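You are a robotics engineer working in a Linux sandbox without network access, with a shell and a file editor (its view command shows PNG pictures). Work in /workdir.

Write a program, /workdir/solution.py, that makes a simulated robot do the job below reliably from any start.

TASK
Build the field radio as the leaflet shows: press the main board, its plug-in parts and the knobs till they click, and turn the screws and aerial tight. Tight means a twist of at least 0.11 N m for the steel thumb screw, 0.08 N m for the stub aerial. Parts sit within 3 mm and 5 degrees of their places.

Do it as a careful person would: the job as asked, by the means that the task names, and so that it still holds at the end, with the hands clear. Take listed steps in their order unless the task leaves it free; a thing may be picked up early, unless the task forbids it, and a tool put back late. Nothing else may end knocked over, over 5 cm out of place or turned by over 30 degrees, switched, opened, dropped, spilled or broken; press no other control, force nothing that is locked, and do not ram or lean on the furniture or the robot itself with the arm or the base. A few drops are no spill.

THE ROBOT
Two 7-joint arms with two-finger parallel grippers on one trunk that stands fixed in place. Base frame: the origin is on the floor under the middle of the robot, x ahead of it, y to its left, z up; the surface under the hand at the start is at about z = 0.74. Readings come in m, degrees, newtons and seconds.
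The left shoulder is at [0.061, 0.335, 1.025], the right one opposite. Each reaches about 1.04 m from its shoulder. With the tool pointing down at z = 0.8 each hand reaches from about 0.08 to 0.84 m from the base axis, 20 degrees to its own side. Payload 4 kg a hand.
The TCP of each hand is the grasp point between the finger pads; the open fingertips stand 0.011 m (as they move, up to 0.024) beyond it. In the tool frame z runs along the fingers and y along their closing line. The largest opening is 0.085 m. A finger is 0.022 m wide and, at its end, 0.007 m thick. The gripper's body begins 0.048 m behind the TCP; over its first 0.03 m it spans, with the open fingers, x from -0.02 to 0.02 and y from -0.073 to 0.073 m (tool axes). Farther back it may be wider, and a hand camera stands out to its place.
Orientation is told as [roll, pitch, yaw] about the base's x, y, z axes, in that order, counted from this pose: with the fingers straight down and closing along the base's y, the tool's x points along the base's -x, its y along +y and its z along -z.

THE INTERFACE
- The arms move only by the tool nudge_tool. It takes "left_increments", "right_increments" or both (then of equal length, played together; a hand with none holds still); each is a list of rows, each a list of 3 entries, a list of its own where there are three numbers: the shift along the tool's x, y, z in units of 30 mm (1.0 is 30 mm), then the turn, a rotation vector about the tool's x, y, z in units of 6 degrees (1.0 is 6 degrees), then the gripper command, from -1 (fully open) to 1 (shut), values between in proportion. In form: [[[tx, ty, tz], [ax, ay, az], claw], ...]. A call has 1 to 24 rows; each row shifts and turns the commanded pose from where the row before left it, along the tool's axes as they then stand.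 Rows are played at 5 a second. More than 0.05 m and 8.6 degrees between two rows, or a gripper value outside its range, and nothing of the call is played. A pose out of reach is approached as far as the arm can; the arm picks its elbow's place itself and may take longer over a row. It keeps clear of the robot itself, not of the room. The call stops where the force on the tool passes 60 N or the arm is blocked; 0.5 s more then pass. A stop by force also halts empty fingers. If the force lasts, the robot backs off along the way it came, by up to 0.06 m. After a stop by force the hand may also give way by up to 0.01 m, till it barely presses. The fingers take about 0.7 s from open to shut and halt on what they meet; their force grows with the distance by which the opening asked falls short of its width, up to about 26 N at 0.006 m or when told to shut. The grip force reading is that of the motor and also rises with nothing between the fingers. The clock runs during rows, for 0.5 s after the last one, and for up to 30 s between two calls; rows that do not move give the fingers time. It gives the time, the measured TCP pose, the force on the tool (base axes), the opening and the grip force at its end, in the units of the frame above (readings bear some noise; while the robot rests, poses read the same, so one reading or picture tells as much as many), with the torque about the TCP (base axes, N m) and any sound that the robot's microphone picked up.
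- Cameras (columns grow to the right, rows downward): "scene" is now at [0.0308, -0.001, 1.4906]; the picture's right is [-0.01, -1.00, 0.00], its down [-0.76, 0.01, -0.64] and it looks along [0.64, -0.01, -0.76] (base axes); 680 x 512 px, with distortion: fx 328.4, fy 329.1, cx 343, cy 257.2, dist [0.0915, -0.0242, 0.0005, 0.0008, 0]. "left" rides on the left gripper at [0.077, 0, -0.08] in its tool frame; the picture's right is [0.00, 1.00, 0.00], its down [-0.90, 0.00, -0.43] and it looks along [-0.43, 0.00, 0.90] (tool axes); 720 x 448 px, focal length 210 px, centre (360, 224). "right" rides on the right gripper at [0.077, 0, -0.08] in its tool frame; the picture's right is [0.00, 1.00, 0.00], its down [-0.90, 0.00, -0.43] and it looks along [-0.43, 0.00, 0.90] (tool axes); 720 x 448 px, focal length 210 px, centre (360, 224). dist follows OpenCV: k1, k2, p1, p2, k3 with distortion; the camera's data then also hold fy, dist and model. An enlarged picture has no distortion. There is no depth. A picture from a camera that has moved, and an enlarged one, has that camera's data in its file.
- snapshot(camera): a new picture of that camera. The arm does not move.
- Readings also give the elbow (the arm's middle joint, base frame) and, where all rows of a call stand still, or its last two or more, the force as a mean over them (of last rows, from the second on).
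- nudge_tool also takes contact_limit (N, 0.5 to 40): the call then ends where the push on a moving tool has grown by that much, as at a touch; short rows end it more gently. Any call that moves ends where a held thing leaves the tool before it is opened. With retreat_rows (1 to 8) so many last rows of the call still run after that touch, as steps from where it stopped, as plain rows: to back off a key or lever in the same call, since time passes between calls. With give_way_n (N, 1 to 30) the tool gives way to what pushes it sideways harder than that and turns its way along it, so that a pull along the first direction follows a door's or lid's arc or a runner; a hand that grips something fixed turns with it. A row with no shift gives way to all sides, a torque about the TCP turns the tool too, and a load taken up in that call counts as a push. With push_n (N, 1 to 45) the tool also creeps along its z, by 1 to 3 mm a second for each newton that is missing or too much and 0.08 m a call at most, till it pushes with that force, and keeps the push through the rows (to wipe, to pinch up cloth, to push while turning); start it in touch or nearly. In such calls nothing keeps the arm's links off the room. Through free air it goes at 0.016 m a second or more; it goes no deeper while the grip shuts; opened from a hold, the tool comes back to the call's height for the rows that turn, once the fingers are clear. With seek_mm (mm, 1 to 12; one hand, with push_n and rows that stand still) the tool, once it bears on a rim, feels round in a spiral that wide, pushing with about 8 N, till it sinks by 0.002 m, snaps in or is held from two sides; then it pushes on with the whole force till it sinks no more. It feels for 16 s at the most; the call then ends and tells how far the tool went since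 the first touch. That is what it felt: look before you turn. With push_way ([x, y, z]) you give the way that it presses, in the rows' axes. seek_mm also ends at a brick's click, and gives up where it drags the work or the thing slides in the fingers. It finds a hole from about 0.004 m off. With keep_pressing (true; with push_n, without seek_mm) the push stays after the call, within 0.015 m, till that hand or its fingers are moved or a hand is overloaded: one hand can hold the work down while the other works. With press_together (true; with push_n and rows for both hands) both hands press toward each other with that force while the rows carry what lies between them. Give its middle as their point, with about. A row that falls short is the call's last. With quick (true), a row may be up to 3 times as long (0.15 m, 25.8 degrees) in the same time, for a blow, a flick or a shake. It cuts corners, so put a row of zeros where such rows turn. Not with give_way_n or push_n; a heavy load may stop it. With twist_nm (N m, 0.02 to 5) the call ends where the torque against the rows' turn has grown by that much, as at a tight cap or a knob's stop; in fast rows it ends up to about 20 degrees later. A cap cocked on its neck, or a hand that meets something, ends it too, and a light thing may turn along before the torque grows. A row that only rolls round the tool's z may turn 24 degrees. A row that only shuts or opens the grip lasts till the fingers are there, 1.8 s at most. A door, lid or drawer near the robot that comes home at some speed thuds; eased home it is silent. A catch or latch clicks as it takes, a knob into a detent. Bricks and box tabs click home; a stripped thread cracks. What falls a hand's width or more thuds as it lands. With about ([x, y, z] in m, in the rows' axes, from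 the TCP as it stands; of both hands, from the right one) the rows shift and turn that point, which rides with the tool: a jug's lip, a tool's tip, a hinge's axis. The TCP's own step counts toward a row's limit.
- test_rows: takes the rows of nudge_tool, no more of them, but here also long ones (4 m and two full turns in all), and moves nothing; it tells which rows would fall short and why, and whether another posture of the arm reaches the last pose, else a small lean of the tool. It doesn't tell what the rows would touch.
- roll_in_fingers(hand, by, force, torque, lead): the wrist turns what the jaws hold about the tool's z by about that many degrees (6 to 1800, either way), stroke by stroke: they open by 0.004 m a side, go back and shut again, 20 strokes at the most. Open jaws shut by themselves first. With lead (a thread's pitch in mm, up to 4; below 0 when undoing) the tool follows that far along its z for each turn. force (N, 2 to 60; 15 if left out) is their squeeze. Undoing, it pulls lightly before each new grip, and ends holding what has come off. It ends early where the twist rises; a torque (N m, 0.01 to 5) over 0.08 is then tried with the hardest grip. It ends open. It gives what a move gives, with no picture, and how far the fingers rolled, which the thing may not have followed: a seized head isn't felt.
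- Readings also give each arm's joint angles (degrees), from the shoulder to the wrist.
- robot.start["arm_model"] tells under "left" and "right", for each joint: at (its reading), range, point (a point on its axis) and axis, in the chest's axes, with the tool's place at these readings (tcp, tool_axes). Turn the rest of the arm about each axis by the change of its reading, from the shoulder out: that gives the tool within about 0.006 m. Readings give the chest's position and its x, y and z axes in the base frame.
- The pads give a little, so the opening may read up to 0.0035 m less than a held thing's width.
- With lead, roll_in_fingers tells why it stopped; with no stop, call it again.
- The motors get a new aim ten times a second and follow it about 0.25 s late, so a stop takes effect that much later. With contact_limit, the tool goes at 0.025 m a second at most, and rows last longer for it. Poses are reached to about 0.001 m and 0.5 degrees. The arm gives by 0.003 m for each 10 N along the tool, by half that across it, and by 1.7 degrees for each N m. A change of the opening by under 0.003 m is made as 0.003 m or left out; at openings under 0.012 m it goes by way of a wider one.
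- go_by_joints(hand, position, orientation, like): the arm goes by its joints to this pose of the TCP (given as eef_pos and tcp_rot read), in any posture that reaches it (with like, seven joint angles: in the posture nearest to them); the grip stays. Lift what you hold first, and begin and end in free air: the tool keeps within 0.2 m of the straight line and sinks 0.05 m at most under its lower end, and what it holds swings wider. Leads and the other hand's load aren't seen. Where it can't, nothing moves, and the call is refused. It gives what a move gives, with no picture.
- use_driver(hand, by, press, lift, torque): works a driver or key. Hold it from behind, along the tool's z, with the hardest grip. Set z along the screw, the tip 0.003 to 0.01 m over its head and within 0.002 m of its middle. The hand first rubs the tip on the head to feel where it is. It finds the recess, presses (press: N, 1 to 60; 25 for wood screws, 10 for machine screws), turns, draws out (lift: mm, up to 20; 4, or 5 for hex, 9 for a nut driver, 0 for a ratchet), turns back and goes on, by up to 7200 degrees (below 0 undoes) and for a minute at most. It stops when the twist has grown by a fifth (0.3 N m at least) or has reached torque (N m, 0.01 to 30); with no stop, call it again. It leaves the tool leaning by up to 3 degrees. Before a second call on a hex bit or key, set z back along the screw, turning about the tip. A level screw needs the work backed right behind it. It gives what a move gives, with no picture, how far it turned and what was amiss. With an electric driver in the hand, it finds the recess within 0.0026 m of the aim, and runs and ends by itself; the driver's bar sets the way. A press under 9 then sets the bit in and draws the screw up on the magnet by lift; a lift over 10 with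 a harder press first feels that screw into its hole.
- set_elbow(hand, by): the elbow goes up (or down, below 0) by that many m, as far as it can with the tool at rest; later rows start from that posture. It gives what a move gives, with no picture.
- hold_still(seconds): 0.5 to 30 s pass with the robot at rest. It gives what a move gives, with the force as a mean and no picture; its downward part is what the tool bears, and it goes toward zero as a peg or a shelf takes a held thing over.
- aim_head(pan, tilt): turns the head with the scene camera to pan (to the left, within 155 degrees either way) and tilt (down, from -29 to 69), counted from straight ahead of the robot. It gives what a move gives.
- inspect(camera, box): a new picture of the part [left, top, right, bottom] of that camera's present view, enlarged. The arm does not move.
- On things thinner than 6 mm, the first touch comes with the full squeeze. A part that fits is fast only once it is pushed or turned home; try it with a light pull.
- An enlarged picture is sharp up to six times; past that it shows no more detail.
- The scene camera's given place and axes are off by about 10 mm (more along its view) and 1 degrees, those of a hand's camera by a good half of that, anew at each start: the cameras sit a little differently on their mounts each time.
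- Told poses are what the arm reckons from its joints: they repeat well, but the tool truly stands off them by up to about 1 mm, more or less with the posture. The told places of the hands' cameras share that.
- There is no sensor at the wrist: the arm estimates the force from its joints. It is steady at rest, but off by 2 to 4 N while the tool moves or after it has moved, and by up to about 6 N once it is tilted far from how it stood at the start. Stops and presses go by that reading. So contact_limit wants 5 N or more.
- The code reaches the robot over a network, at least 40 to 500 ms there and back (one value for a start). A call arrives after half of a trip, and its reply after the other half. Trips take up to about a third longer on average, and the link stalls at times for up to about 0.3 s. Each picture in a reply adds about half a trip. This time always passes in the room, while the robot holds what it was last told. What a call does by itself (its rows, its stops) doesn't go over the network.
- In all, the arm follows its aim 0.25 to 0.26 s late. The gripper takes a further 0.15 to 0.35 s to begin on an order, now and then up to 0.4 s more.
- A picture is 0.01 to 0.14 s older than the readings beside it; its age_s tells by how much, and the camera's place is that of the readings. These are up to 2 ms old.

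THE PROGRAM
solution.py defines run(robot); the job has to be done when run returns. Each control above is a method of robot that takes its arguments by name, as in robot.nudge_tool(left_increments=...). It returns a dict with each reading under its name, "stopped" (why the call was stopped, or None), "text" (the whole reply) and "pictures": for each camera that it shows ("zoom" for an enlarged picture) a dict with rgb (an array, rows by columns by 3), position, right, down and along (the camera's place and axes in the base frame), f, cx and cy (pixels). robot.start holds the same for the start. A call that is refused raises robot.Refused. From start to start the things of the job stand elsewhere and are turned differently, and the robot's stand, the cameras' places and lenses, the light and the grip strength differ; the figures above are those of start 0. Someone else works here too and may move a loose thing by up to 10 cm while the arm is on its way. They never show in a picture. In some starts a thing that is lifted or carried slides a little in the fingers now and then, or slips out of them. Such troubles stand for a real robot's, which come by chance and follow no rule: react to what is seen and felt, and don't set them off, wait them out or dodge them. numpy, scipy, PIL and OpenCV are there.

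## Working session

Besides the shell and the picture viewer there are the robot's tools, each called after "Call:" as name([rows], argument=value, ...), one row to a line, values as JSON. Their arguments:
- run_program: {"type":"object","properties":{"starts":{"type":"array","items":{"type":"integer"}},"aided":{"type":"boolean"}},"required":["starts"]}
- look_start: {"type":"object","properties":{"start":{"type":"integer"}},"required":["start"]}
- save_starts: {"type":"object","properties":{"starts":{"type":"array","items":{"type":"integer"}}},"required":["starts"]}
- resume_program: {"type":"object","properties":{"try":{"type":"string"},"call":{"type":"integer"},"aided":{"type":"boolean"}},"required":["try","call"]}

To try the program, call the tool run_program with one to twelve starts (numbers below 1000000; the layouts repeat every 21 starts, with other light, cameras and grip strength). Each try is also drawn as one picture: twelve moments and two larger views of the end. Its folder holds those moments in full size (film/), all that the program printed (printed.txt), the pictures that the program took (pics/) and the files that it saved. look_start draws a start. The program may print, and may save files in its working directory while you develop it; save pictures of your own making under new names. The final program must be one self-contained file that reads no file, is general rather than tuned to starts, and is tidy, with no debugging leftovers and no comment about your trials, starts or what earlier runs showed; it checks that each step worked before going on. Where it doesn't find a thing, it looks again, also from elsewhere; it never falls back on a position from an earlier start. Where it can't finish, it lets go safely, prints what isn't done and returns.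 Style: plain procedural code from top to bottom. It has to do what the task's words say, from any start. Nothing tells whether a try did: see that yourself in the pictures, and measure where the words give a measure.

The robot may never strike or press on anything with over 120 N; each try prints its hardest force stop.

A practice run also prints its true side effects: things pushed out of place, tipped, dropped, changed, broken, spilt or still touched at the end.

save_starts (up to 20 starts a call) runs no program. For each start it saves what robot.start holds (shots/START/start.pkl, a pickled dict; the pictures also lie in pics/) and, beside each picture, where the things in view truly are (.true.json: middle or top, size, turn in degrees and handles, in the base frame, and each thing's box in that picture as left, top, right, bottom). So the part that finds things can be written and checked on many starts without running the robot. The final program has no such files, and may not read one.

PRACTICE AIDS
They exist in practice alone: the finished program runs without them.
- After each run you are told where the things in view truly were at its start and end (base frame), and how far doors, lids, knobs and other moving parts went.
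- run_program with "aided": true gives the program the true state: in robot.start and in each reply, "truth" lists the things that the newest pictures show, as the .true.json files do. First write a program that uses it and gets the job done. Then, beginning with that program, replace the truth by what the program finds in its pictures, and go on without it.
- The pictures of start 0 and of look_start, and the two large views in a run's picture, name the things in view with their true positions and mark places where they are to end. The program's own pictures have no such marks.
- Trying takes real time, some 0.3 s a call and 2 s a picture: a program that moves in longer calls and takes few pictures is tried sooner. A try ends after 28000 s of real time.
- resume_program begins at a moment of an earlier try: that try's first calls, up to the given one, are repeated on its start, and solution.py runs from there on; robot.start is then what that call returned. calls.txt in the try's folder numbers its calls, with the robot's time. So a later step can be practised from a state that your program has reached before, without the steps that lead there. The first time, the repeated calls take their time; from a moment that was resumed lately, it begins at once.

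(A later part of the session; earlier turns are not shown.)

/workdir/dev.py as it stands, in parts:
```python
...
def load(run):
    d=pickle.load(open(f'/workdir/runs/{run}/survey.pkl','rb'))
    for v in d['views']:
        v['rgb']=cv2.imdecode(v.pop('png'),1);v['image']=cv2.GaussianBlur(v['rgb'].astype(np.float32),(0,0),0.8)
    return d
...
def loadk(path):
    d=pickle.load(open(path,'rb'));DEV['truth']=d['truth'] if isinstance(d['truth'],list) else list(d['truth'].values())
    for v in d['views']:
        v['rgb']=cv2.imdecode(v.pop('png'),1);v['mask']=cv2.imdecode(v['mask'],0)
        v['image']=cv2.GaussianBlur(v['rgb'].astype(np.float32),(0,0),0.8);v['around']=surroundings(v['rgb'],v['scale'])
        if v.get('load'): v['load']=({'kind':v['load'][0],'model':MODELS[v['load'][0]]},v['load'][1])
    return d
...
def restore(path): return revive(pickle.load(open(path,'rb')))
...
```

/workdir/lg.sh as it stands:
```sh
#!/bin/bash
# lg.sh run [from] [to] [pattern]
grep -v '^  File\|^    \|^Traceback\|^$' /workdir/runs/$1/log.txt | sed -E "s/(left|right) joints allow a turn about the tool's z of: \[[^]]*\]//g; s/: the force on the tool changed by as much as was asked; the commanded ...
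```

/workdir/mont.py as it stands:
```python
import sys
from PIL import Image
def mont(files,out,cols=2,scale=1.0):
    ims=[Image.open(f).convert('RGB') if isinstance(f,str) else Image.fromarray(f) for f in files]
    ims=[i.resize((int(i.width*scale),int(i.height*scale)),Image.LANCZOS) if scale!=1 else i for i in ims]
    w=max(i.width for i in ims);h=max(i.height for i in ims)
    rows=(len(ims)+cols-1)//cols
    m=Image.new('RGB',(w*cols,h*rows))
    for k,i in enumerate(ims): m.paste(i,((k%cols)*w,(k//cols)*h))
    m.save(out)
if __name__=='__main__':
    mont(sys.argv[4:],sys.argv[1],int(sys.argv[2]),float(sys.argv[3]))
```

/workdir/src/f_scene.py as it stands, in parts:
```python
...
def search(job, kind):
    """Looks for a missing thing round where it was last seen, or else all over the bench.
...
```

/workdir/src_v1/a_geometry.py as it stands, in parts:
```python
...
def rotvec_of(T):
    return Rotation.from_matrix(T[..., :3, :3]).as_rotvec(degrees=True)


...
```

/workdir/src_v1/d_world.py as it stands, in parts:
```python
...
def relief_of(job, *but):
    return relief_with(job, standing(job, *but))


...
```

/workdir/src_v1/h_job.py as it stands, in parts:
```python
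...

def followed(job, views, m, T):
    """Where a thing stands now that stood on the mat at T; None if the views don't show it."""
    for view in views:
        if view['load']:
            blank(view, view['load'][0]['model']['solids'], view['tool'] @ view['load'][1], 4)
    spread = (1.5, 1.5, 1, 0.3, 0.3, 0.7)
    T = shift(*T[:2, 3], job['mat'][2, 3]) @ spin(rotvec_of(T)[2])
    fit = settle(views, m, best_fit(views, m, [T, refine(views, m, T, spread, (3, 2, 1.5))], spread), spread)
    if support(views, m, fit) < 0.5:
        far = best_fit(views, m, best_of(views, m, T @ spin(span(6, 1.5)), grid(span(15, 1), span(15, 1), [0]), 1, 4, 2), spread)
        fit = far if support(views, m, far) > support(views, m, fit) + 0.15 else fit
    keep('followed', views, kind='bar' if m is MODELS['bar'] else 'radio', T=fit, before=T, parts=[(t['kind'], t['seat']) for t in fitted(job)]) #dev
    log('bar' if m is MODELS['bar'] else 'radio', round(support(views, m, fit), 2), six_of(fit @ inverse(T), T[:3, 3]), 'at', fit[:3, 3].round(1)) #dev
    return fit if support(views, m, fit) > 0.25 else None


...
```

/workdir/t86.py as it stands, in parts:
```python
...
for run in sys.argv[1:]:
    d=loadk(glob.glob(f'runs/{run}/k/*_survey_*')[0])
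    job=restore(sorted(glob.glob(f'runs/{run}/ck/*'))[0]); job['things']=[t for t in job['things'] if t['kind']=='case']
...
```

```bash
cd /workdir && W=330 ./lg.sh 028_start2118 320 520 | head -90
```

```text
[320 630s w1105] set down, short -1.0
[322 633s w1110] == crystal cpu 181
[322 633s w1110] route crystal 8.9 [(left, [566, 305, 758], 60), (left, [716, 226, 765], 30)]
[325 639s w1115] set_elbow {hand: left, by: 0.03} left [641.4 202.4 813.2] F [-0.9 1. -1.5] w 85.0 | 
[329 642s w1122] close crystal 1.44 moved [-1.2 0. -0.2] <err [-0.8 -0.2 0. ] tilt 90/90>
[329 642s w1122] route crystal 8.9 [(left, [565, 305, 758], 60), (left, [716, 226, 765], 30)]
[333 651s w1128] pick crystal left short -0.7 width 21 21.1 lean 60.0 spare 14 off [-0.3 -0.3 0.1 0.1 0. 0.1]
[335 653s w1131] held crystal [0. 0.] 1.0 1.0 [ 0.2 -0. 0.2 0.1 0. -0.1] <err [ 0.4 -1. -0.7] tilt 90/90>
[335 653s w1131] == crystal cpu 184
[335 653s w1131] route crystal 0.9 [(left, [0, 0, 0], 30), (left, [716, 226, 765], 30)]
[339 662s w1143] held crystal [2.5 0. ] 0.11 0.91 [ 0.9 0. 1.9 -0. 0.1 0. ] <err [-0.5 -0.1 -0.5] yaw -0 tilt 1/1>
[340 662s w1147] radio 0.34 [ 2.8 0.6 0.5 0.1 0.1 -0.3] at [708.5 219.8 753.3]
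[342 666s w1152] held crystal [0. 0.] 0.86 0.86 [-0.1 -0.1 -0. 0. 0.1 -0. ] <err [-0.4 -0.2 -0.4] yaw 1 tilt 0/0>
[343 666s w1158] radio 0.36 [ 0.4 2.7 -0. -0.1 -0.2 -0.1] at [708.9 222.6 752.7]
[343 666s w1158] == lined up crystal cpu 191
[344 673s w1165] FEED crystal short 10.0 rim 7 lean 30.0 off [-0.2 -0.8]
[345 675s w1168] == crystal cpu 191
[345 675s w1168] route crystal 0.9 [(left, [0, 0, 0], 30), (left, [719, 230, 766], 30)]
[347 676s w1171] held crystal [0. 0.] 0.99 0.99 [-0. -0. -0. 0. 0. -0.] <err [ 0.2 0.1 -0.6] yaw -0 tilt 0/1>
[348 676s w1175] radio 0.33 [-0.6 -0.8 -0.5 -0. -0.1 0.1] at [708.3 221.8 752.3]
[350 680s w1180] held crystal [0. 0.] 0.9 0.9 [-0.3 -0.1 -0.2 0.1 0.1 -0.1] <err [ 0.2 -0.1 -0.2] yaw -0 tilt 0/1>
[351 680s w1184] radio 0.35 [-0.1 0.5 -0.3 -0. -0.3 0. ] at [708.2 222.2 752.5]
[351 680s w1185] == lined up crystal cpu 197
[352 686s w1191] FEED crystal short 5.4 rim 7 lean 30.0 off [ 0.3 -1.3]
[353 689s w1197] {push_n: 20} left [718.1 212.3 799.3] F [-1.8 -2.9 19.5] w 20.7 | heard: snap
[353 689s w1197] PRESSED crystal True short 3.8
[355 692s w1202] == crystal cpu 198
[358 696s w1208] radio 0.37 [-0.4 -1.5 0. 0.3 0.2 0.6] at [707.8 220.7 752.8]
[361 705s w1218] {push_n: 34} left [717.7 227.3 808.9] F [-9.6 2.1 35.1] w 0.0 | 
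[361 705s w1218] FELT crystal True 3.0 <err [-1.2 0.7 -4.3] yaw 1 tilt 0/4>
[362 707s w1221] TROUBLE the crystal is not in its place
[362 707s w1221] == crystal cpu 200
[362 707s w1221] route crystal 0.9 [(left, [718, 228, 766], 0), (left, [718, 228, 766], 0)]
[367 713s w1229] close crystal 0.96 moved [ 2.9 -0.4 5.4] <err [1.7 0.3 1.1] yaw -0 tilt 44/4>
[367 713s w1232] route crystal 9.0 [(left, [726, 228, 773], 24), (left, [593, 155, 753], 20), (left, [593, 155, 753], 0), (left, [718, 228, 766], 0)]
[372 724s w1242] close crystal 0.95 moved [-0.1 1.4 -0.3] <err [1.6 1.7 0.8] yaw 4 tilt 39/4>
[372 724s w1246] route crystal 8.9 [(left, [725, 230, 773], 20), (left, [593, 155, 753], 20), (left, [593, 155, 753], 0), (left, [718, 228, 766], 0)]
[376 736s w1254] pick crystal left short 1.4 width 13 14.0 lean 20.0 spare 7 off [ 0.3 0.8 -1.2 -0.1 0. 0.1]
[378 739s w1259] held crystal [ 0. -1.2] 0.27 0.67 [-1.1 -0. -0.9 -0. 0. 0. ] <err [ 0.5 -0.6 1.6] yaw 1 tilt 39/9>
[378 739s w1259] == crystal cpu 211
[378 739s w1263] route crystal 6.6 [(left, [0, 0, 0], 20), (left, [593, 155, 753], 20), (left, [593, 155, 753], 0), (left, [718, 228, 766], 0)]
[381 748s w1277] held crystal [10. 0.] 0.24 0.31 [ 3.4 -0. 9.5 0. -0. -0. ] <err [ 0.8 -0.6 -7.1] yaw -0 tilt 1/14>
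[382 750s w1280] set down, short 22.6
[383 751s w1283] TROUBLE the crystal could not be put down there
[386 755s w1293] held crystal [7. 0.] 0.33 0.46 [ 2.3 0. 6.6 0. -0. 0. ] <err [ -0.3 -0.6 -14.7] yaw -1 tilt 1/8>
[387 757s w1298] set down, short 16.8
[388 760s w1302] TROUBLE the crystal could not be put down there
[388 760s w1302] == crystal cpu 215
[388 760s w1305] route crystal 6.6 [(left, [0, 0, 0], 20), (left, [569, 350, 753], 20), (left, [569, 350, 753], 0), (left, [718, 228, 766], 0)]
[391 767s w1319] held crystal [8.5 0. ] 0.37 0.41 [ 3.2 -0. 8.2 -0. 0. 0. ] <err [ 0.8 -0.7 -22.8] yaw 1 tilt 0/7>
[393 770s w1326] set down, short 4.6
[395 773s w1333] == crystal cpu 218
[395 773s w1333] route crystal 0.8 [(left, [569, 352, 757], 0), (left, [718, 228, 766], 0)]
[400 779s w1342] close crystal 0.69 moved [-6.5 7. 5.3] <err [ -6. -3.5 -15.4] yaw 7 tilt 31/8>
[400 779s w1342] TROUBLE the crystal is not where it was
[400 779s w1342] == crystal cpu 221
[416 796s w1361] located crystal 55 [543. 221. 760.] 57 False
[416 796s w1361] == crystal cpu 222
[416 796s w1368] route crystal ROUGH [(inf, None), (np.float64(4.5), np.int64(23)), (np.float64(5.4), np.int64(23))] [(left, [572, 344, 758], 5), (right, [598, 151, 758], 5)]
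[421 810s w1380] close crystal 0.88 moved [ 0. -0.7 2. ] <err [ -24.8 -141.9 -24.3] yaw -68 tilt 62/8>
[421 810s w1385] route crystal ROUGH [(inf, None), (np.float64(inf), np.int64(22)), (np.float64(28.3), np.int64(18))] [(left, [737, -183, 758], 4), (right, [741, -182, 758], 20)]
[429 830s w1421] close crystal 0.66 moved [-3. -1.7 -1.8] <err [ -27.8 -143.7 -26. ] yaw 17 tilt 0/8>
[429 830s w1421] TROUBLE the crystal is not where it was
[429 830s w1421] == crystal cpu 235
[447 852s w1452] TROUBLE the crystal is not to be seen
[447 852s w1452] == crystal cpu 239
[497 913s w1543] located crystal 53 [ 570. -146. 772.] 158 True
[497 913s w1543] == crystal cpu 247
[497 913s w1559] route crystal 44.5 [(left, [571, -149, 779], 13), (left, [724, 45, 769], 30), (left, [724, 45, 769], 50), (left, [569, 358, 763], 40), (right, [569, 358, 763], 50), (right, [724, 45, 753], 40), (left, [724, 45, 753], 5), (left, [718, 228, 766], 5)]
[505 952s w1589] close crystal 0.48 moved [ -0.3 -4.2 -12.3] <err [ 1.8 -512.5 -26.7] yaw -76 tilt 90/8>
[505 952s w1589] TROUBLE the crystal is not where it was
[505 952s w1589] == crystal cpu 264
```

```bash
cd /workdir && export OMP_NUM_THREADS=1 OPENBLAS_NUM_THREADS=1 && cat > t97.py <<'E'
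from dev import *
import sys
ims=[]
for run in sys.argv[1:]:
    job=restore(sorted(glob.glob(f'runs/{run}/ck/*'))[0])
    r=relief_of(job);g=np.uint8(np.clip((r-735)*4,0,255));im=cv2.cvtColor(g,cv2.COLOR_GRAY2BGR);im[job['bench']&(r<745)]=(60,120,160)
    ims.append(cv2.resize(im[::-1,::-1],None,fx=0.5,fy=0.5,interpolation=cv2.INTER_AREA))
    print(run,job['mat'][:3,3],rotvec_of(job['mat']))
d=loadk(glob.glob(f'runs/{sys.argv[1]}/k/*_survey_*')[0])
ws=[cv2.resize(v['rgb'][...,::-1],(ims[0].shape[1],545)) for v in d['views'][:4]]
col1=np.vstack(ims);col2=np.vstack(ws[1::2]);h=max(len(col1),len(col2))
cv2.imwrite('v/a.png',np.hstack([np.pad(c,((0,h-len(c)),(0,0),(0,0))) for c in (col1,col2)]))
E
python t97.py 028_start2139 028_start2118 028_start20
```

```text
028_start2139 [683.76 222.93 752.19] [ -0.    -0.   -90.05]
028_start2118 [685.11 219.05 752.77] [ -0.    -0.   -90.12]
028_start20 [684.93 124.53 751.87] [ -0.    -0.   -90.05]
```

View /workdir/v/a.png

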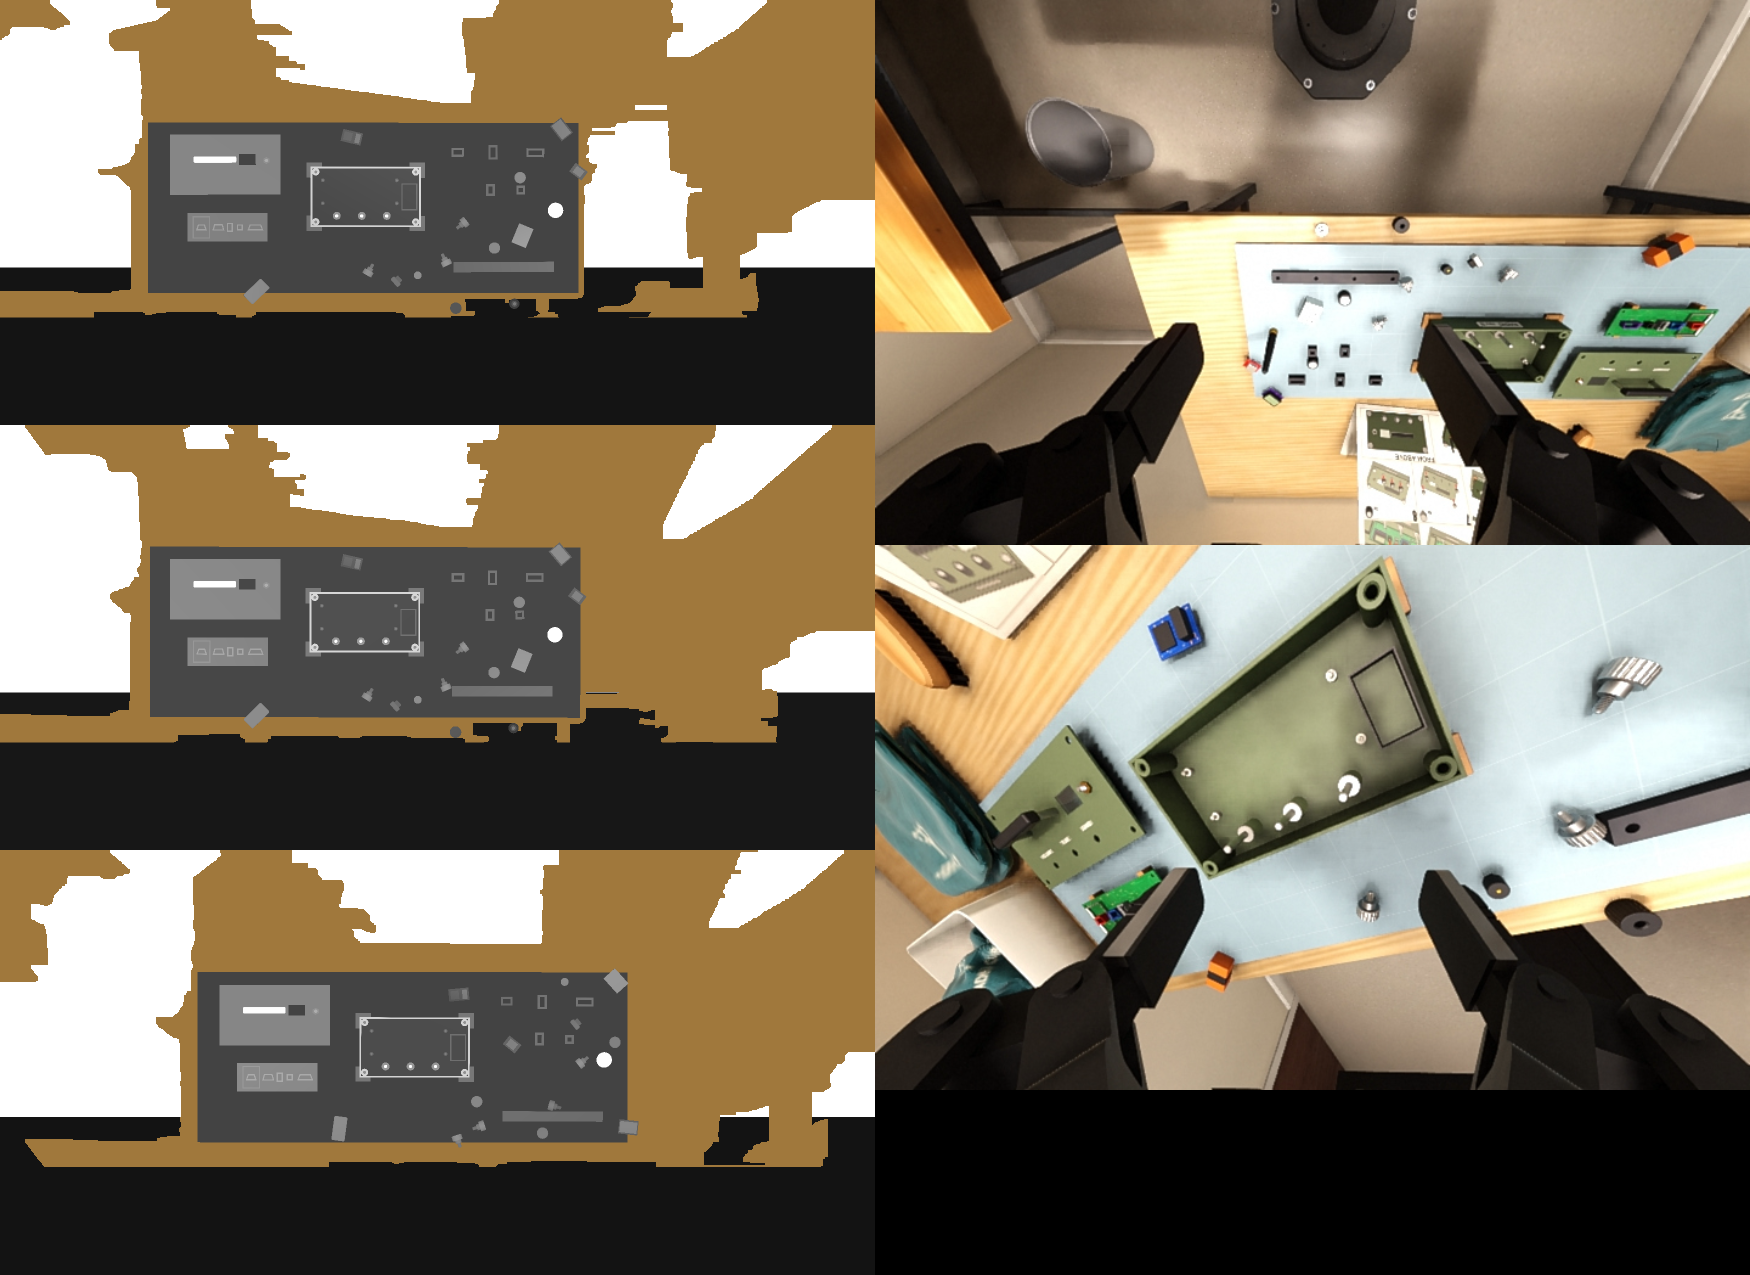

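```bash
cd /workdir && export OMP_NUM_THREADS=1 OPENBLAS_NUM_THREADS=1 && cat > t98.py <<'E'
from dev import *
run='028_start2118';ims=[]
for f in sorted(glob.glob(f'runs/{run}/k/*')):
    n=int(os.path.basename(f)[:4])
    if 235<=n<=380:
        d=loadk(f)
        print(os.path.basename(f),[(t['name'][-7:],(1000*np.array(t['centre'])).round(1).tolist(),t.get('tilt')) for t in d['truth'] if any(k in t['name'] for k in('board','display','tuner','crystal')) and 'centre' in t and 'holder' not in t['name']])
        if 'followed' in f and n>=289: ims.append(cv2.putText(d['views'][-1]['rgb'][...,::-1].copy(),str(n),(5,20),0,0.7,(0,255,255),2))
ims=[cv2.resize(i,(630,392)) for i in ims]
while len(ims)%3: ims.append(0*ims[0])
cv2.imwrite('v/a.png',np.vstack([np.hstack(ims[i:i+3]) for i in range(0,len(ims),3)]))
E
python t98.py; grep -n -i "heard" runs/028_start2118/texts.txt | head -20
```

```text
0236_held_tuner.pkl [('n board', [715.0, 232.0, 767.0], 0), (' module', [714.0, 284.0, 819.0], 1), (' module', [841.0, -171.0, 761.0], 0), ('crystal', [539.0, 157.0, 758.0], 90)]
0237_followed_radio.pkl [('n board', [715.0, 232.0, 767.0], 0), (' module', [714.0, 284.0, 819.0], 1), (' module', [841.0, -171.0, 761.0], 0), ('crystal', [539.0, 157.0, 758.0], 90)]
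0239_held_tuner.pkl [('n board', [716.0, 232.0, 767.0], 0), (' module', [715.0, 283.0, 784.0], 2), (' module', [841.0, -171.0, 761.0], 0), ('crystal', [539.0, 157.0, 758.0], 90)]
0240_followed_radio.pkl [('n board', [716.0, 232.0, 767.0], 0), (' module', [715.0, 283.0, 784.0], 2), (' module', [841.0, -171.0, 761.0], 0), ('crystal', [539.0, 157.0, 758.0], 90)]
0248_followed_radio.pkl [('n board', [716.0, 232.0, 767.0], 0), (' module', [716.0, 284.0, 773.0], 0), (' module', [841.0, -171.0, 761.0], 0), ('crystal', [539.0, 157.0, 758.0], 90)]
0259_close_display.pkl [('n board', [716.0, 232.0, 767.0], 0), (' module', [716.0, 284.0, 773.0], 0), (' module', [841.0, -171.0, 761.0], 0), ('crystal', [539.0, 157.0, 758.0], 90)]
0265_held_display.pkl [('n board', [716.0, 232.0, 767.0], 0), (' module', [716.0, 284.0, 773.0], 0), (' module', [841.0, -172.0, 797.0], 3), ('crystal', [539.0, 157.0, 758.0], 90)]
0268_held_display.pkl [('n board', [716.0, 232.0, 767.0], 0), (' module', [716.0, 284.0, 773.0], 0), (' module', [596.0, 161.0, 785.0], 2), ('crystal', [539.0, 157.0, 758.0], 90)]
0279_close_display.pkl [('n board', [716.0, 232.0, 767.0], 0), (' module', [716.0, 284.0, 773.0], 0), (' module', [596.0, 161.0, 761.0], 0), ('crystal', [539.0, 157.0, 758.0], 90)]
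0285_held_display.pkl [('n board', [716.0, 232.0, 767.0], 0), (' module', [716.0, 284.0, 773.0], 0), (' module', [596.0, 160.0, 796.0], 1), ('crystal', [539.0, 157.0, 758.0], 90)]
0288_held_display.pkl [('n board', [716.0, 232.0, 767.0], 0), (' module', [716.0, 284.0, 773.0], 0), (' module', [715.0, 176.0, 819.0], 1), ('crystal', [539.0, 157.0, 758.0], 90)]
0289_followed_radio.pkl [('n board', [716.0, 232.0, 767.0], 0), (' module', [716.0, 284.0, 773.0], 0), (' module', [715.0, 176.0, 820.0], 1), ('crystal', [539.0, 157.0, 758.0], 90)]
0291_held_display.pkl [('n board', [716.0, 232.0, 767.0], 0), (' module', [716.0, 284.0, 773.0], 0), (' module', [716.0, 176.0, 785.0], 1), ('crystal', [539.0, 157.0, 758.0], 90)]
0292_followed_radio.pkl [('n board', [716.0, 232.0, 767.0], 0), (' module', [716.0, 284.0, 773.0], 0), (' module', [715.0, 176.0, 785.0], 1), ('crystal', [539.0, 157.0, 758.0], 90)]
0300_followed_radio.pkl [('n board', [716.0, 232.0, 767.0], 0), (' module', [716.0, 284.0, 773.0], 0), (' module', [716.0, 176.0, 774.0], 1), ('crystal', [539.0, 157.0, 758.0], 90)]
0309_close_crystal.pkl [('n board', [720.0, 232.0, 772.0], 4), (' module', [720.0, 284.0, 778.0], 4), (' module', [719.0, 176.0, 779.0], 4), ('crystal', [539.0, 157.0, 758.0], 90)]
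0315_held_crystal.pkl [('n board', [720.0, 232.0, 772.0], 4), (' module', [720.0, 284.0, 778.0], 4), (' module', [719.0, 176.0, 779.0], 4), ('crystal', [539.0, 157.0, 793.0], 90)]
0318_held_crystal.pkl [('n board', [720.0, 232.0, 772.0], 4), (' module', [720.0, 284.0, 778.0], 4), (' module', [719.0, 176.0, 779.0], 4), ('crystal', [566.0, 298.0, 784.0], 90)]
0329_close_crystal.pkl [('n board', [720.0, 232.0, 772.0], 4), (' module', [720.0, 284.0, 778.0], 4), (' module', [719.0, 176.0, 779.0], 4), ('crystal', [566.0, 297.0, 758.0], 90)]
0335_held_crystal.pkl [('n board', [720.0, 232.0, 772.0], 4), (' module', [720.0, 284.0, 778.0], 4), (' module', [719.0, 176.0, 779.0], 4), ('crystal', [564.0, 298.0, 794.0], 90)]
0339_held_crystal.pkl [('n board', [720.0, 232.0, 772.0], 4), (' module', [720.0, 284.0, 778.0], 4), (' module', [719.0, 176.0, 779.0], 4), ('crystal', [716.0, 226.0, 820.0], 1)]
0340_followed_radio.pkl [('n board', [720.0, 232.0, 772.0], 4), (' module', [720.0, 284.0, 778.0], 4), (' module', [719.0, 176.0, 779.0], 4), ('crystal', [716.0, 226.0, 820.0], 1)]
0342_held_crystal.pkl [('n board', [720.0, 232.0, 772.0], 4), (' module', [720.0, 284.0, 778.0], 4), (' module', [719.0, 176.0, 779.0], 4), ('crystal', [719.0, 227.0, 786.0], 0)]
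0343_followed_radio.pkl [('n board', [720.0, 232.0, 772.0], 4), (' module', [720.0, 284.0, 778.0], 4), (' module', [719.0, 176.0, 779.0], 4), ('crystal', [719.0, 227.0, 786.0], 0)]
0347_held_crystal.pkl [('n board', [719.0, 232.0, 772.0], 4), (' module', [719.0, 284.0, 778.0], 4), (' module', [718.0, 176.0, 779.0], 4), ('crystal', [719.0, 229.0, 821.0], 1)]
0348_followed_radio.pkl [('n board', [719.0, 232.0, 772.0], 4), (' module', [719.0, 284.0, 778.0], 4), (' module', [718.0, 176.0, 779.0], 4), ('crystal', [719.0, 229.0, 821.0], 1)]
0350_held_crystal.pkl [('n board', [719.0, 232.0, 772.0], 4), (' module', [719.0, 284.0, 778.0], 4), (' module', [718.0, 176.0, 779.0], 4), ('crystal', [718.0, 229.0, 786.0], 1)]
0351_followed_radio.pkl [('n board', [719.0, 232.0, 772.0], 4), (' module', [719.0, 284.0, 778.0], 4), (' module', [718.0, 176.0, 779.0], 4), ('crystal', [718.0, 228.0, 786.0], 1)]
0358_followed_radio.pkl [('n board', [719.0, 232.0, 772.0], 4), (' module', [719.0, 284.0, 778.0], 4), (' module', [718.0, 176.0, 779.0], 4), ('crystal', [719.0, 227.0, 778.0], 4)]
0367_close_crystal.pkl [('n board', [719.0, 232.0, 772.0], 4), (' module', [719.0, 284.0, 778.0], 4), (' module', [718.0, 176.0, 779.0], 4), ('crystal', [719.0, 227.0, 778.0], 4)]
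0372_close_crystal.pkl [('n board', [719.0, 232.0, 772.0], 4), (' module', [719.0, 284.0, 778.0], 4), (' module', [718.0, 176.0, 779.0], 4), ('crystal', [719.0, 227.0, 778.0], 4)]
0378_held_crystal.pkl [('n board', [720.0, 235.0, 806.0], 9), (' module', [717.0, 286.0, 819.0], 9), (' module', [723.0, 178.0, 806.0], 9), ('crystal', [720.0, 229.0, 812.0], 9)]
737:heard: snap
1029:heard: snap
2705:heard: snap
3436:heard: snap
4253:heard: snap
```

View /workdir/v/a.png

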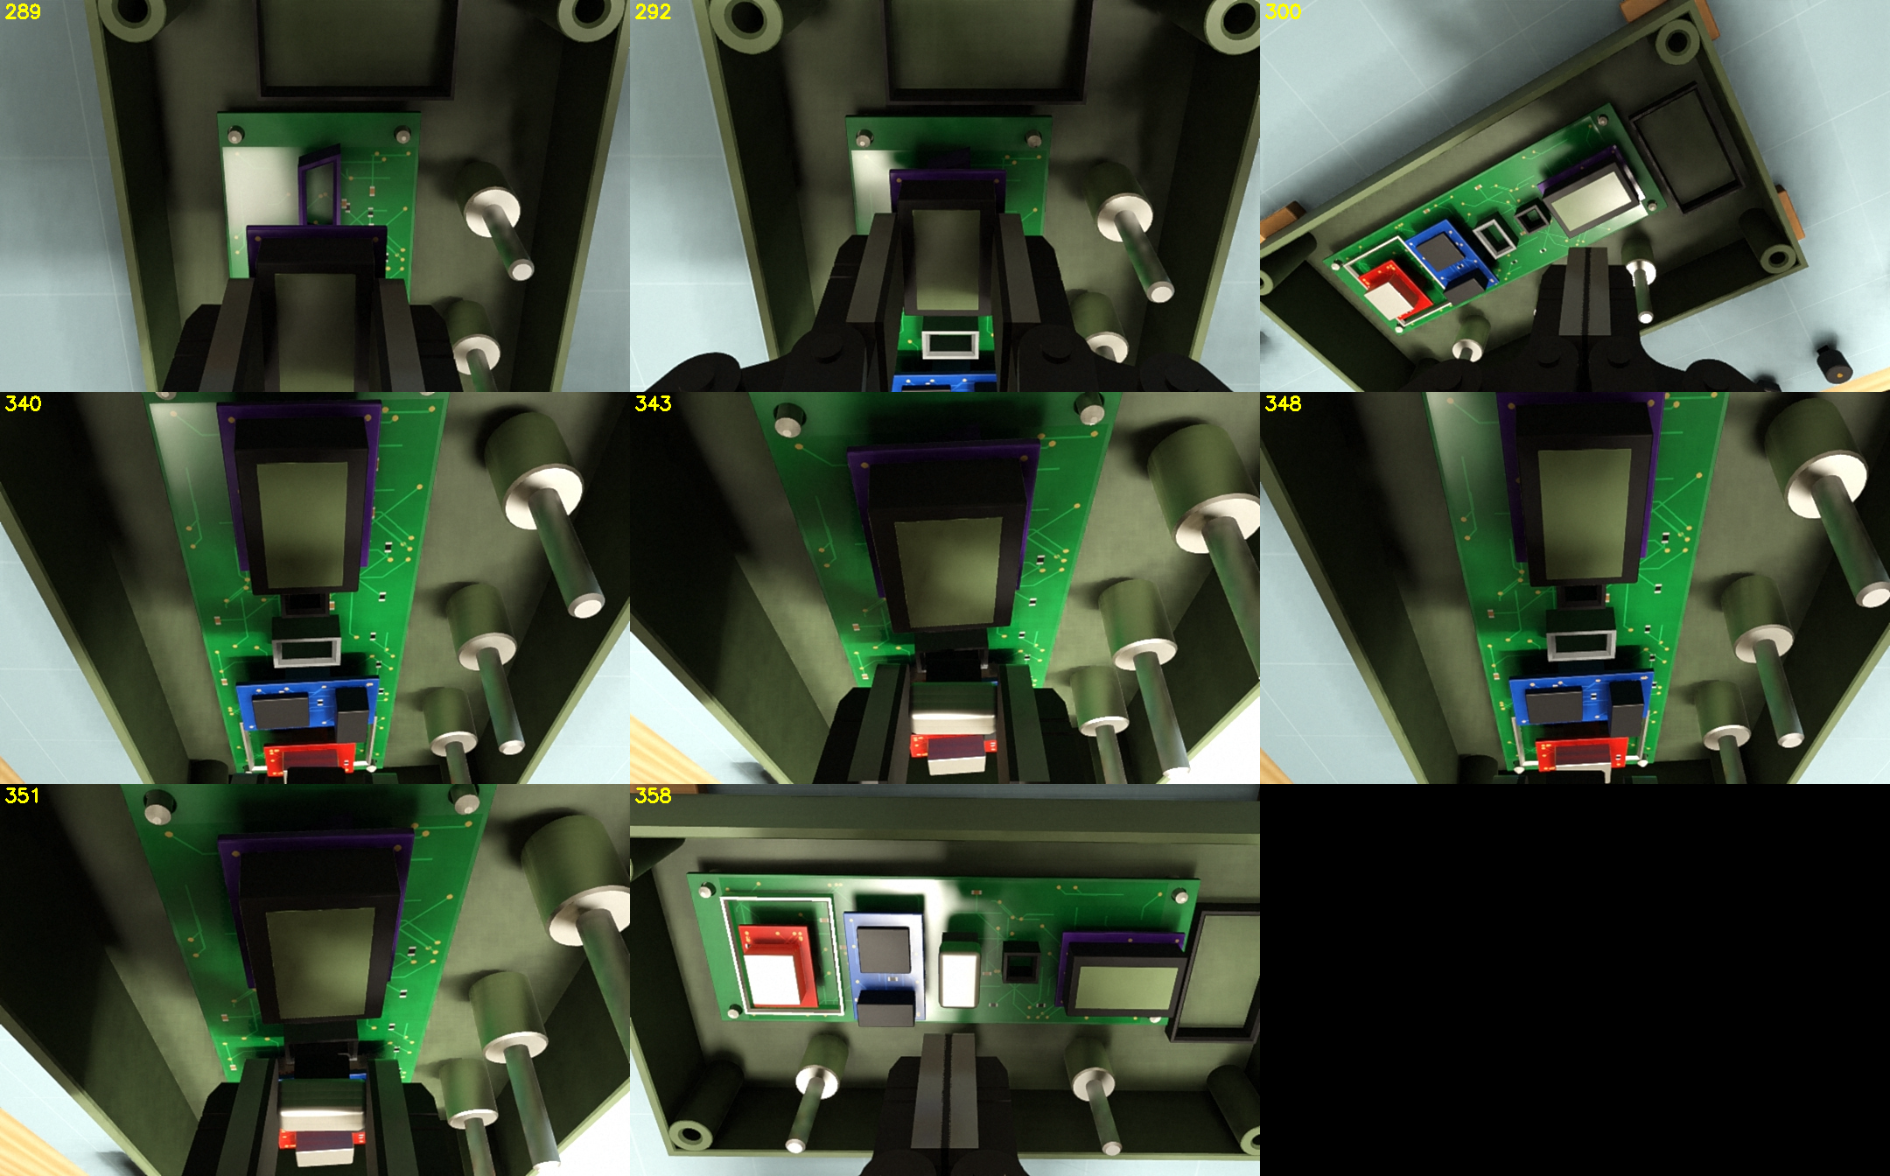

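```bash
cd /workdir && python - <<'E'
import re
t=open('runs/028_start2118/texts.txt').read()
for b in re.split(r'\n(?=\d+ [a-z_]+ \{)',t):
    n=int(b.split()[0])
    if 294<=n<=310:
        print(b.split('\n')[0][:110]); print('   ',' | '.join(l for l in b.split('\n')[1:] if not l.startswith(('right','chest','head','truth','left joints','left_elbow','left_grasp')))[:520])
E
ls runs/028_start2118/pics | awk -F_ '$1>=296 && $1<=312' | grep png; cat runs/028_start2118/pics/300_zoom.json | head -c 600; python - <<'E'
import pickle,glob
d=pickle.load(open('/workdir/runs/028_start2118/k/0309_close_crystal.pkl','rb'))
for t in d['truth']: print({k:v for k,v in t.items() if k in('name','centre','yaw','tilt','top')})
E
```

```text
294 nudge_tool {'push_n': 10, 'seek_mm': 3} time: 570.0
    left_eef_pos: [0.7157, 0.1764, 0.7994] | left_tcp_rot: [-0.6, 0.5, 89.3] | left_contact_force: [0.4, 0.1, 0.0] | left_mean force: [-1.73, -0.65, 6.73] | left_wrist_torque: [-0.16, 0.19, 0.11] | left_gripper_width: 0.0218 | left_joint angles: [10.4, 63.2, -7.4, 47.0, 6.6, 69.4, 74.7] | the left tool went since the first touch: [-0.0002, 0.0006, -0.0049] | heard: snap | stopped in row 8 (left hand): it sank and bears again, or is held from two sides; the commanded pose is now the measured one
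295 nudge_tool {'push_n': 20} time: 572.4
    left_eef_pos: [0.7156, 0.1763, 0.799] | left_tcp_rot: [-1.1, 0.5, 89.3] | left_contact_force: [-6.3, 2.1, 21.8] | left_mean force: [-4.75, 1.6, 16.9] | left_wrist_torque: [-0.04, 0.36, 0.1] | left_gripper_width: 0.0218 | left_joint angles: [10.4, 62.9, -7.3, 47.9, 6.8, 68.4, 74.5]
296 nudge_tool {} time: 574.2
    left_eef_pos: [0.7167, 0.1769, 0.7981] | left_tcp_rot: [-1.1, 0.5, 89.4] | left_contact_force: [-0.6, 0.2, 0.3] | left_mean force: [-1.26, 0.16, 1.14] | left_wrist_torque: [-0.13, -0.06, 0.01] | left_gripper_width: 0.0289 | left_joint angles: [10.4, 63.0, -7.3, 47.7, 6.8, 68.4, 74.5]
297 nudge_tool {} time: 575.9
    left_eef_pos: [0.7138, 0.1769, 0.8226] | left_tcp_rot: [-0.7, 0.6, 89.3] | left_contact_force: [-0.1, 0.3, -1.0] | left_wrist_torque: [-0.13, -0.03, 0.0] | left_gripper_width: 0.0289 | left_joint angles: [10.2, 61.4, -7.7, 46.7, 6.6, 71.5, 74.7]
298 test_rows {} every row is in reach
    
299 nudge_tool {} time: 578.9
    left_eef_pos: [0.7157, 0.1758, 0.851] | left_tcp_rot: [0.0, -0.1, 150.0] | left_contact_force: [-0.1, -0.6, -0.8] | left_wrist_torque: [-0.01, 0.01, -0.06] | left_gripper_width: 0.0 | left_joint angles: [14.3, 60.7, 3.8, 42.0, -3.4, 77.4, 18.3]
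300 inspect {'camera': 'left', 'box': [190, 134, 504, 330]} 2.29 times; it has an f, cx and cy of its own
    
301 nudge_tool {'contact_limit': 6} time: 583.6
    left_eef_pos: [0.715, 0.1754, 0.8111] | left_tcp_rot: [0.3, 0.3, 150.4] | left_contact_force: [0.4, 0.3, -0.2] | left_wrist_torque: [-0.22, 0.16, -0.03] | left_gripper_width: 0.0 | left_joint angles: [14.1, 62.5, 3.5, 45.7, -3.7, 71.7, 18.2]
302 nudge_tool {'contact_limit': 6} time: 585.4
    left_eef_pos: [0.715, 0.1755, 0.8067] | left_tcp_rot: [0.3, 0.2, 150.4] | left_contact_force: [0.6, 0.2, 0.5] | left_wrist_torque: [-0.17, 0.18, -0.04] | left_gripper_width: 0.0 | left_joint angles: [14.1, 62.8, 3.5, 46.0, -3.7, 71.2, 18.2] | stopped in row 3 (left hand): the force on the tool changed by as much as was asked; the commanded pose now lies on the row's line, as far along as the tool got
303 nudge_tool {'push_n': 34} time: 587.8
    left_eef_pos: [0.7149, 0.1753, 0.806] | left_tcp_rot: [0.0, 1.0, 150.4] | left_contact_force: [-9.8, 2.9, 35.7] | left_mean force: [-7.31, 2.21, 25.35] | left_wrist_torque: [-0.02, 0.52, -0.04] | left_gripper_width: 0.0 | left_joint angles: [14.2, 62.2, 3.4, 47.4, -3.6, 69.5, 18.2]
304 nudge_tool {} time: 589.4
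    left_eef_pos: [0.7118, 0.1766, 0.8166] | left_tcp_rot: [0.4, 0.5, 150.4] | left_contact_force: [-0.3, -0.8, -1.0] | left_wrist_torque: [-0.05, 0.11, 0.02] | left_gripper_width: 0.0 | left_joint angles: [14.0, 61.4, 3.1, 47.1, -3.5, 71.2, 18.2]
305 test_rows {} every row is in reach
    
306 nudge_tool {} time: 598.8
    left_eef_pos: [0.5116, 0.2349, 0.8205] | left_tcp_rot: [0.5, 0.4, 131.6] | left_contact_force: [0.6, 0.1, -1.0] | left_wrist_torque: [0.0, 0.09, -0.1] | left_gripper_width: 0.085 | left_joint angles: [9.2, 36.6, -3.2, 101.3, 1.9, 42.1, 35.2]
307 inspect {'camera': 'left', 'box': [309, 68, 504, 189]} 3.69 times; it has an f, cx and cy of its own
    
308 nudge_tool {} time: 600.5
    left_eef_pos: [0.5112, 0.16, 0.817] | left_tcp_rot: [0.4, 0.2, 131.2] | left_contact_force: [0.9, 0.1, -0.3] | left_wrist_torque: [-0.12, 0.18, 0.03] | left_gripper_width: 0.085 | left_joint angles: [18.4, 38.9, -2.8, 97.0, 2.0, 44.1, 26.8]
309 inspect {'camera': 'left', 'box': [250, 169, 402, 263]} 4.74 times; it has an f, cx and cy of its own
    
310 nudge_tool {} time: 609.2
    left_eef_pos: [0.5374, 0.16, 0.7977] | left_tcp_rot: [-0.2, -0.1, 130.6] | left_contact_force: [0.1, 0.4, -2.3] | left_wrist_torque: [-0.2, 0.12, 0.04] | left_gripper_width: 0.0351 | left_joint angles: [18.1, 43.1, -2.4, 92.6, 2.7, 44.3, 27.6]
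302_zoom.png
305_zoom.png
{'name': 'orange battery', 'centre': [0.517, 0.437, 0.761], 'yaw': -136.0, 'tilt': 0}
{'name': 'radio lid', 'centre': [0.77, 0.5, 0.78], 'yaw': -90.0, 'tilt': 0}
{'name': 'green main board', 'centre': [0.72, 0.232, 0.772], 'yaw': -90.0, 'tilt': 4}
{'name': 'red tuner module', 'centre': [0.72, 0.284, 0.778], 'yaw': -90.0, 'tilt': 4}
{'name': 'blue processor module', 'centre': [0.719, 0.25, 0.778], 'yaw': -90.0, 'tilt': 5}
{'name': 'purple display module', 'centre': [0.719, 0.176, 0.779], 'yaw': -91.0, 'tilt': 4}
{'name': 'silver crystal', 'centre': [0.539, 0.157, 0.758], 'yaw': -49.0, 'tilt': 90}
{'name': 'black buzzer', 'centre': [0.549, 0.115, 0.761], 'yaw': -75.0, 'tilt': 0}
{'name': 'tin shield', 'centre': [0.629, -0.094, 0.762], 'yaw': 68.0, 'tilt': 0}
{'name': 'steel thumb screw', 'centre': [0.652, 0.028, 0.762], 'yaw': 40.0, 'tilt': 90}
{'name': 'steel thumb screw', 'centre': [0.58, 0.062, 0.762], 'yaw': 113.0, 'tilt': 90}
{'name': 'steel thumb screw', 'centre': [0.562, 0.213, 0.762], 'yaw': 58.0, 'tilt': 90}
{'name': 'steel thumb screw', 'centre': [0.493, -0.077, 0.752], 'yaw': -164.0, 'tilt': 180}
{'name': 'black radio knob', 'centre': [0.484, 0.039, 0.749], 'yaw': 172.0, 'tilt': 180}
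{'name': 'black radio knob', 'centre': [0.604, -0.038, 0.761], 'yaw': 47.0, 'tilt': 0}
{'name': 'black radio knob', 'centre': [0.745, -0.089, 0.761], 'yaw': 117.0, 'tilt': 0}cat: runs/028_start2118/pics/300_zoom.json: No such file or directory
```

View /workdir/runs/028_start2118/film.png

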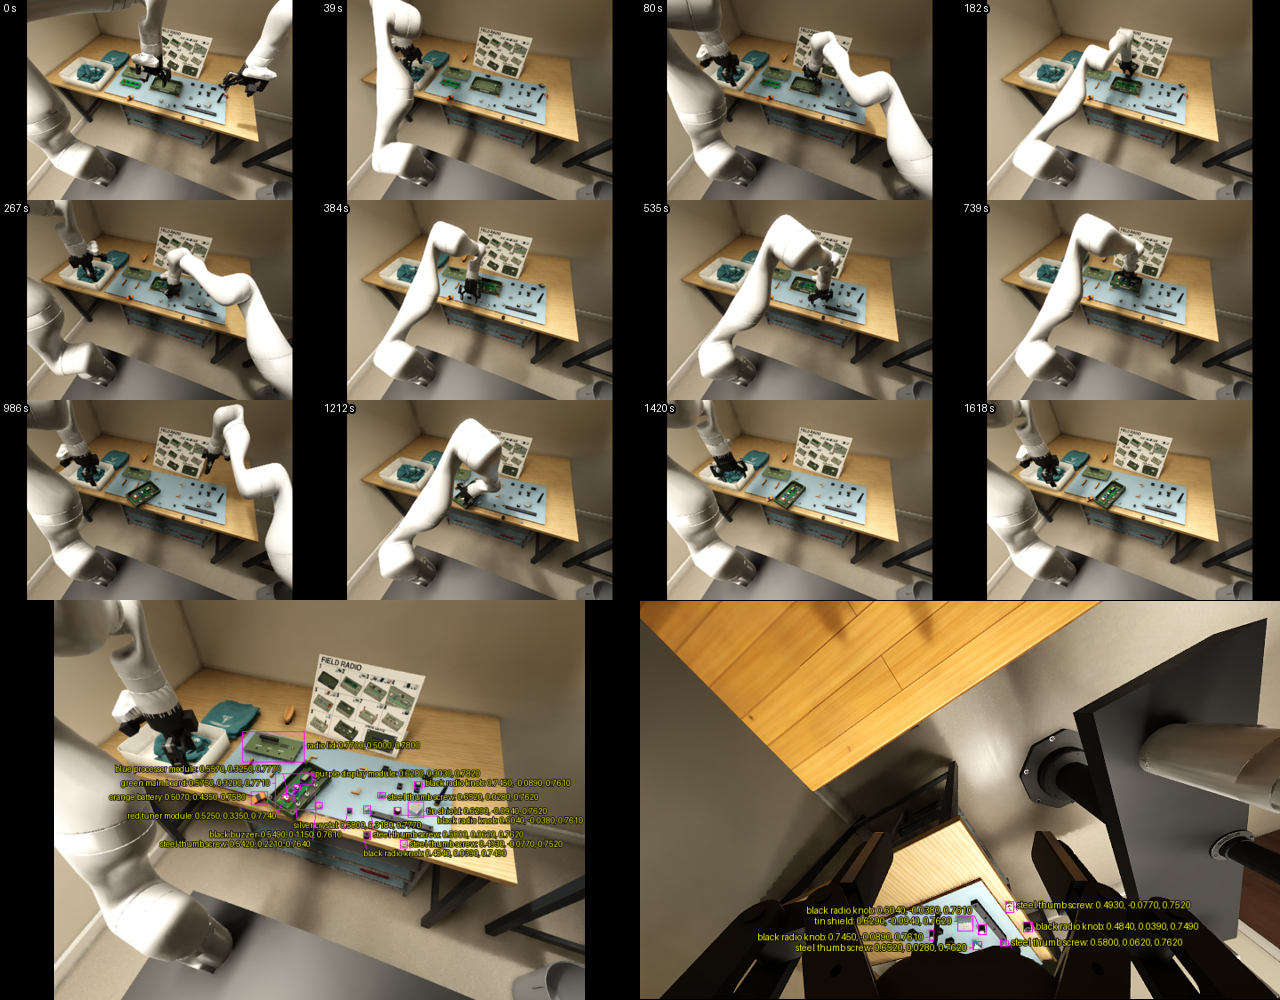

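```bash
cd /workdir && cat > t99.py <<'E'
import re,sys,glob,ast
import numpy as np
for run in sys.argv[1:]:
    t=open(f'runs/{run}/texts.txt').read();B=re.split(r'\n(?=\d+ [a-z_]+ \{)',t);out=[]
    def rd(b,k):
        m=re.search(k+r': (\[.*?\]|[-\d.]+)',b);return np.array(ast.literal_eval(m.group(1))) if m else None
    for i,b in enumerate(B):
        if re.search(r"push_n': (34|42|15)\}",b.split('\n')[0]) and 'push_n' not in B[i+1].split('\n')[0]:
            h=max(('left','right'),key=lambda h:rd(b,h+'_contact_force')[2])
            out.append(f"{b.split()[0]}:{1000*(rd(B[i+1],h+'_eef_pos')-rd(b,h+'_eef_pos'))[2]:.0f}({rd(B[i+1],'time')-rd(b,'time'):.1f}s)")
        elif re.search(r"push_n': (20|28|12)\}",b.split('\n')[0]) and 'push_n' not in B[i+1].split('\n')[0]:
            h=max(('left','right'),key=lambda h:rd(b,h+'_contact_force')[2])
            if rd(B[i+2],'time') is not None: out.append(f"[{1000*(rd(B[i+2],h+'_eef_pos')-rd(B[i+1],h+'_eef_pos'))[2]:.0f}]")
    print(run,*out)
E
python t99.py 028_start2118 028_start20 028_start2120 028_start2139 025_start42 025_start44 025_start46 025_start50 025_start52 023_start60 020_start24; grep -n "^304 " -A22 runs/028_start2118/texts.txt | cut -c1-200
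```

```text
028_start2118 [24] [25] 124:12(1.6s) [26] 251:11(1.6s) [24] 303:11(1.6s) [23] 361:10(1.7s)
028_start20 [24] [26] 123:11(1.4s) [25] 152:11(1.4s) [19] 192:11(1.4s) [21] [24] [32] [19] 350:14(1.4s) [34] [25] [11] [23]
028_start2120 [23] [25] 124:12(1.4s) [25] 154:12(1.4s) [23] 192:10(1.4s) [23] [25] [31] [24] 344:11(1.5s) [32] [25] [27] [26]
028_start2139 [25] [25] 124:12(1.4s)
025_start42 [23] [24] 133:10(1.7s) [24] 184:9(1.6s) [26] 219:11(1.6s) [24] [23] [34] [24] 425:10(1.5s) [33] [28] [25] [17] 798:13(1.6s)
025_start44 [20] [22] 147:11(1.5s) [21] 221:10(1.6s) [23] 256:9(1.5s) [22] [23] [30] 365:26(1.6s) [22] 395:10(1.4s) [30] [25] [22] [23] 737:12(1.5s)
025_start46 [23] [23] 149:2(1.8s) [21] 202:9(1.8s) [19] 234:9(2.0s) [20] 275:6(1.9s) [20] [22] [30] [24] 481:10(1.7s) [32] [23] [24] [26]
025_start50 [23] [22] 173:10(1.4s) [25] 218:9(1.4s) [21] 257:8(1.4s) [24] [22] [31] [19] 413:11(1.5s) [30] [23] [25] [26]
025_start52 [23] [25] 122:11(1.3s) [24] 152:11(1.4s) [23] 188:9(1.5s) [24] [24] [30] [25] 343:11(1.6s) [31] [28] [26] [27] 743:13(1.4s)
023_start60 [25] [24] 123:12(1.5s) [26] 174:13(1.5s) [25] 226:12(1.6s) [25] [26] [32] [25] 354:13(1.6s) [33] [23] [28] [26]
020_start24 [24] [26] 128:12(1.4s) [25] 197:12(1.3s) [23] 227:11(1.4s) [16] [24] [31] [26] 466:13(1.4s) [33] [26] [26] [21]
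3594:304 nudge_tool {} time: 589.4
3595-left_eef_pos: [0.7118, 0.1766, 0.8166]
3596-left_tcp_rot: [0.4, 0.5, 150.4]
3597-left_contact_force: [-0.3, -0.8, -1.0]
3598-left_wrist_torque: [-0.05, 0.11, 0.02]
3599-left_gripper_width: 0.0
3600-left_grasp_force: 24.6
3601-left_joint angles: [14.0, 61.4, 3.1, 47.1, -3.5, 71.2, 18.2]
3602-left_elbow: [0.4201, 0.246, 1.226]
3603-right_eef_pos: [0.3994, -0.5189, 1.0189]
3604-right_tcp_rot: [-0.2, -0.1, 139.8]
3605-right_contact_force: [-0.4, 0.0, 0.1]
3606-right_wrist_torque: [-0.02, -0.08, -0.3]
3607-right_gripper_width: 0.0347
3608-right_grasp_force: 0.2
3609-right_joint angles: [-4.3, 13.5, 31.7, 97.9, -7.6, 70.8, -2.4]
3610-right_elbow: [0.161, -0.3438, 1.4331]
3611-left joints allow a turn about the tool's z of: [170.0, -210.0]
3612-chest position: [-0.0001, -0.0, 1.0249]
3613-chest axes: [[1.0, 0.0, 0.0], [0.0, 1.0, 0.0], [0.0, 0.0, 1.0]]
3614-head pan, tilt: [18.2, 51.4]
3615-305 test_rows {} every row is in reach
3616-306 nudge_tool {} time: 598.8
```

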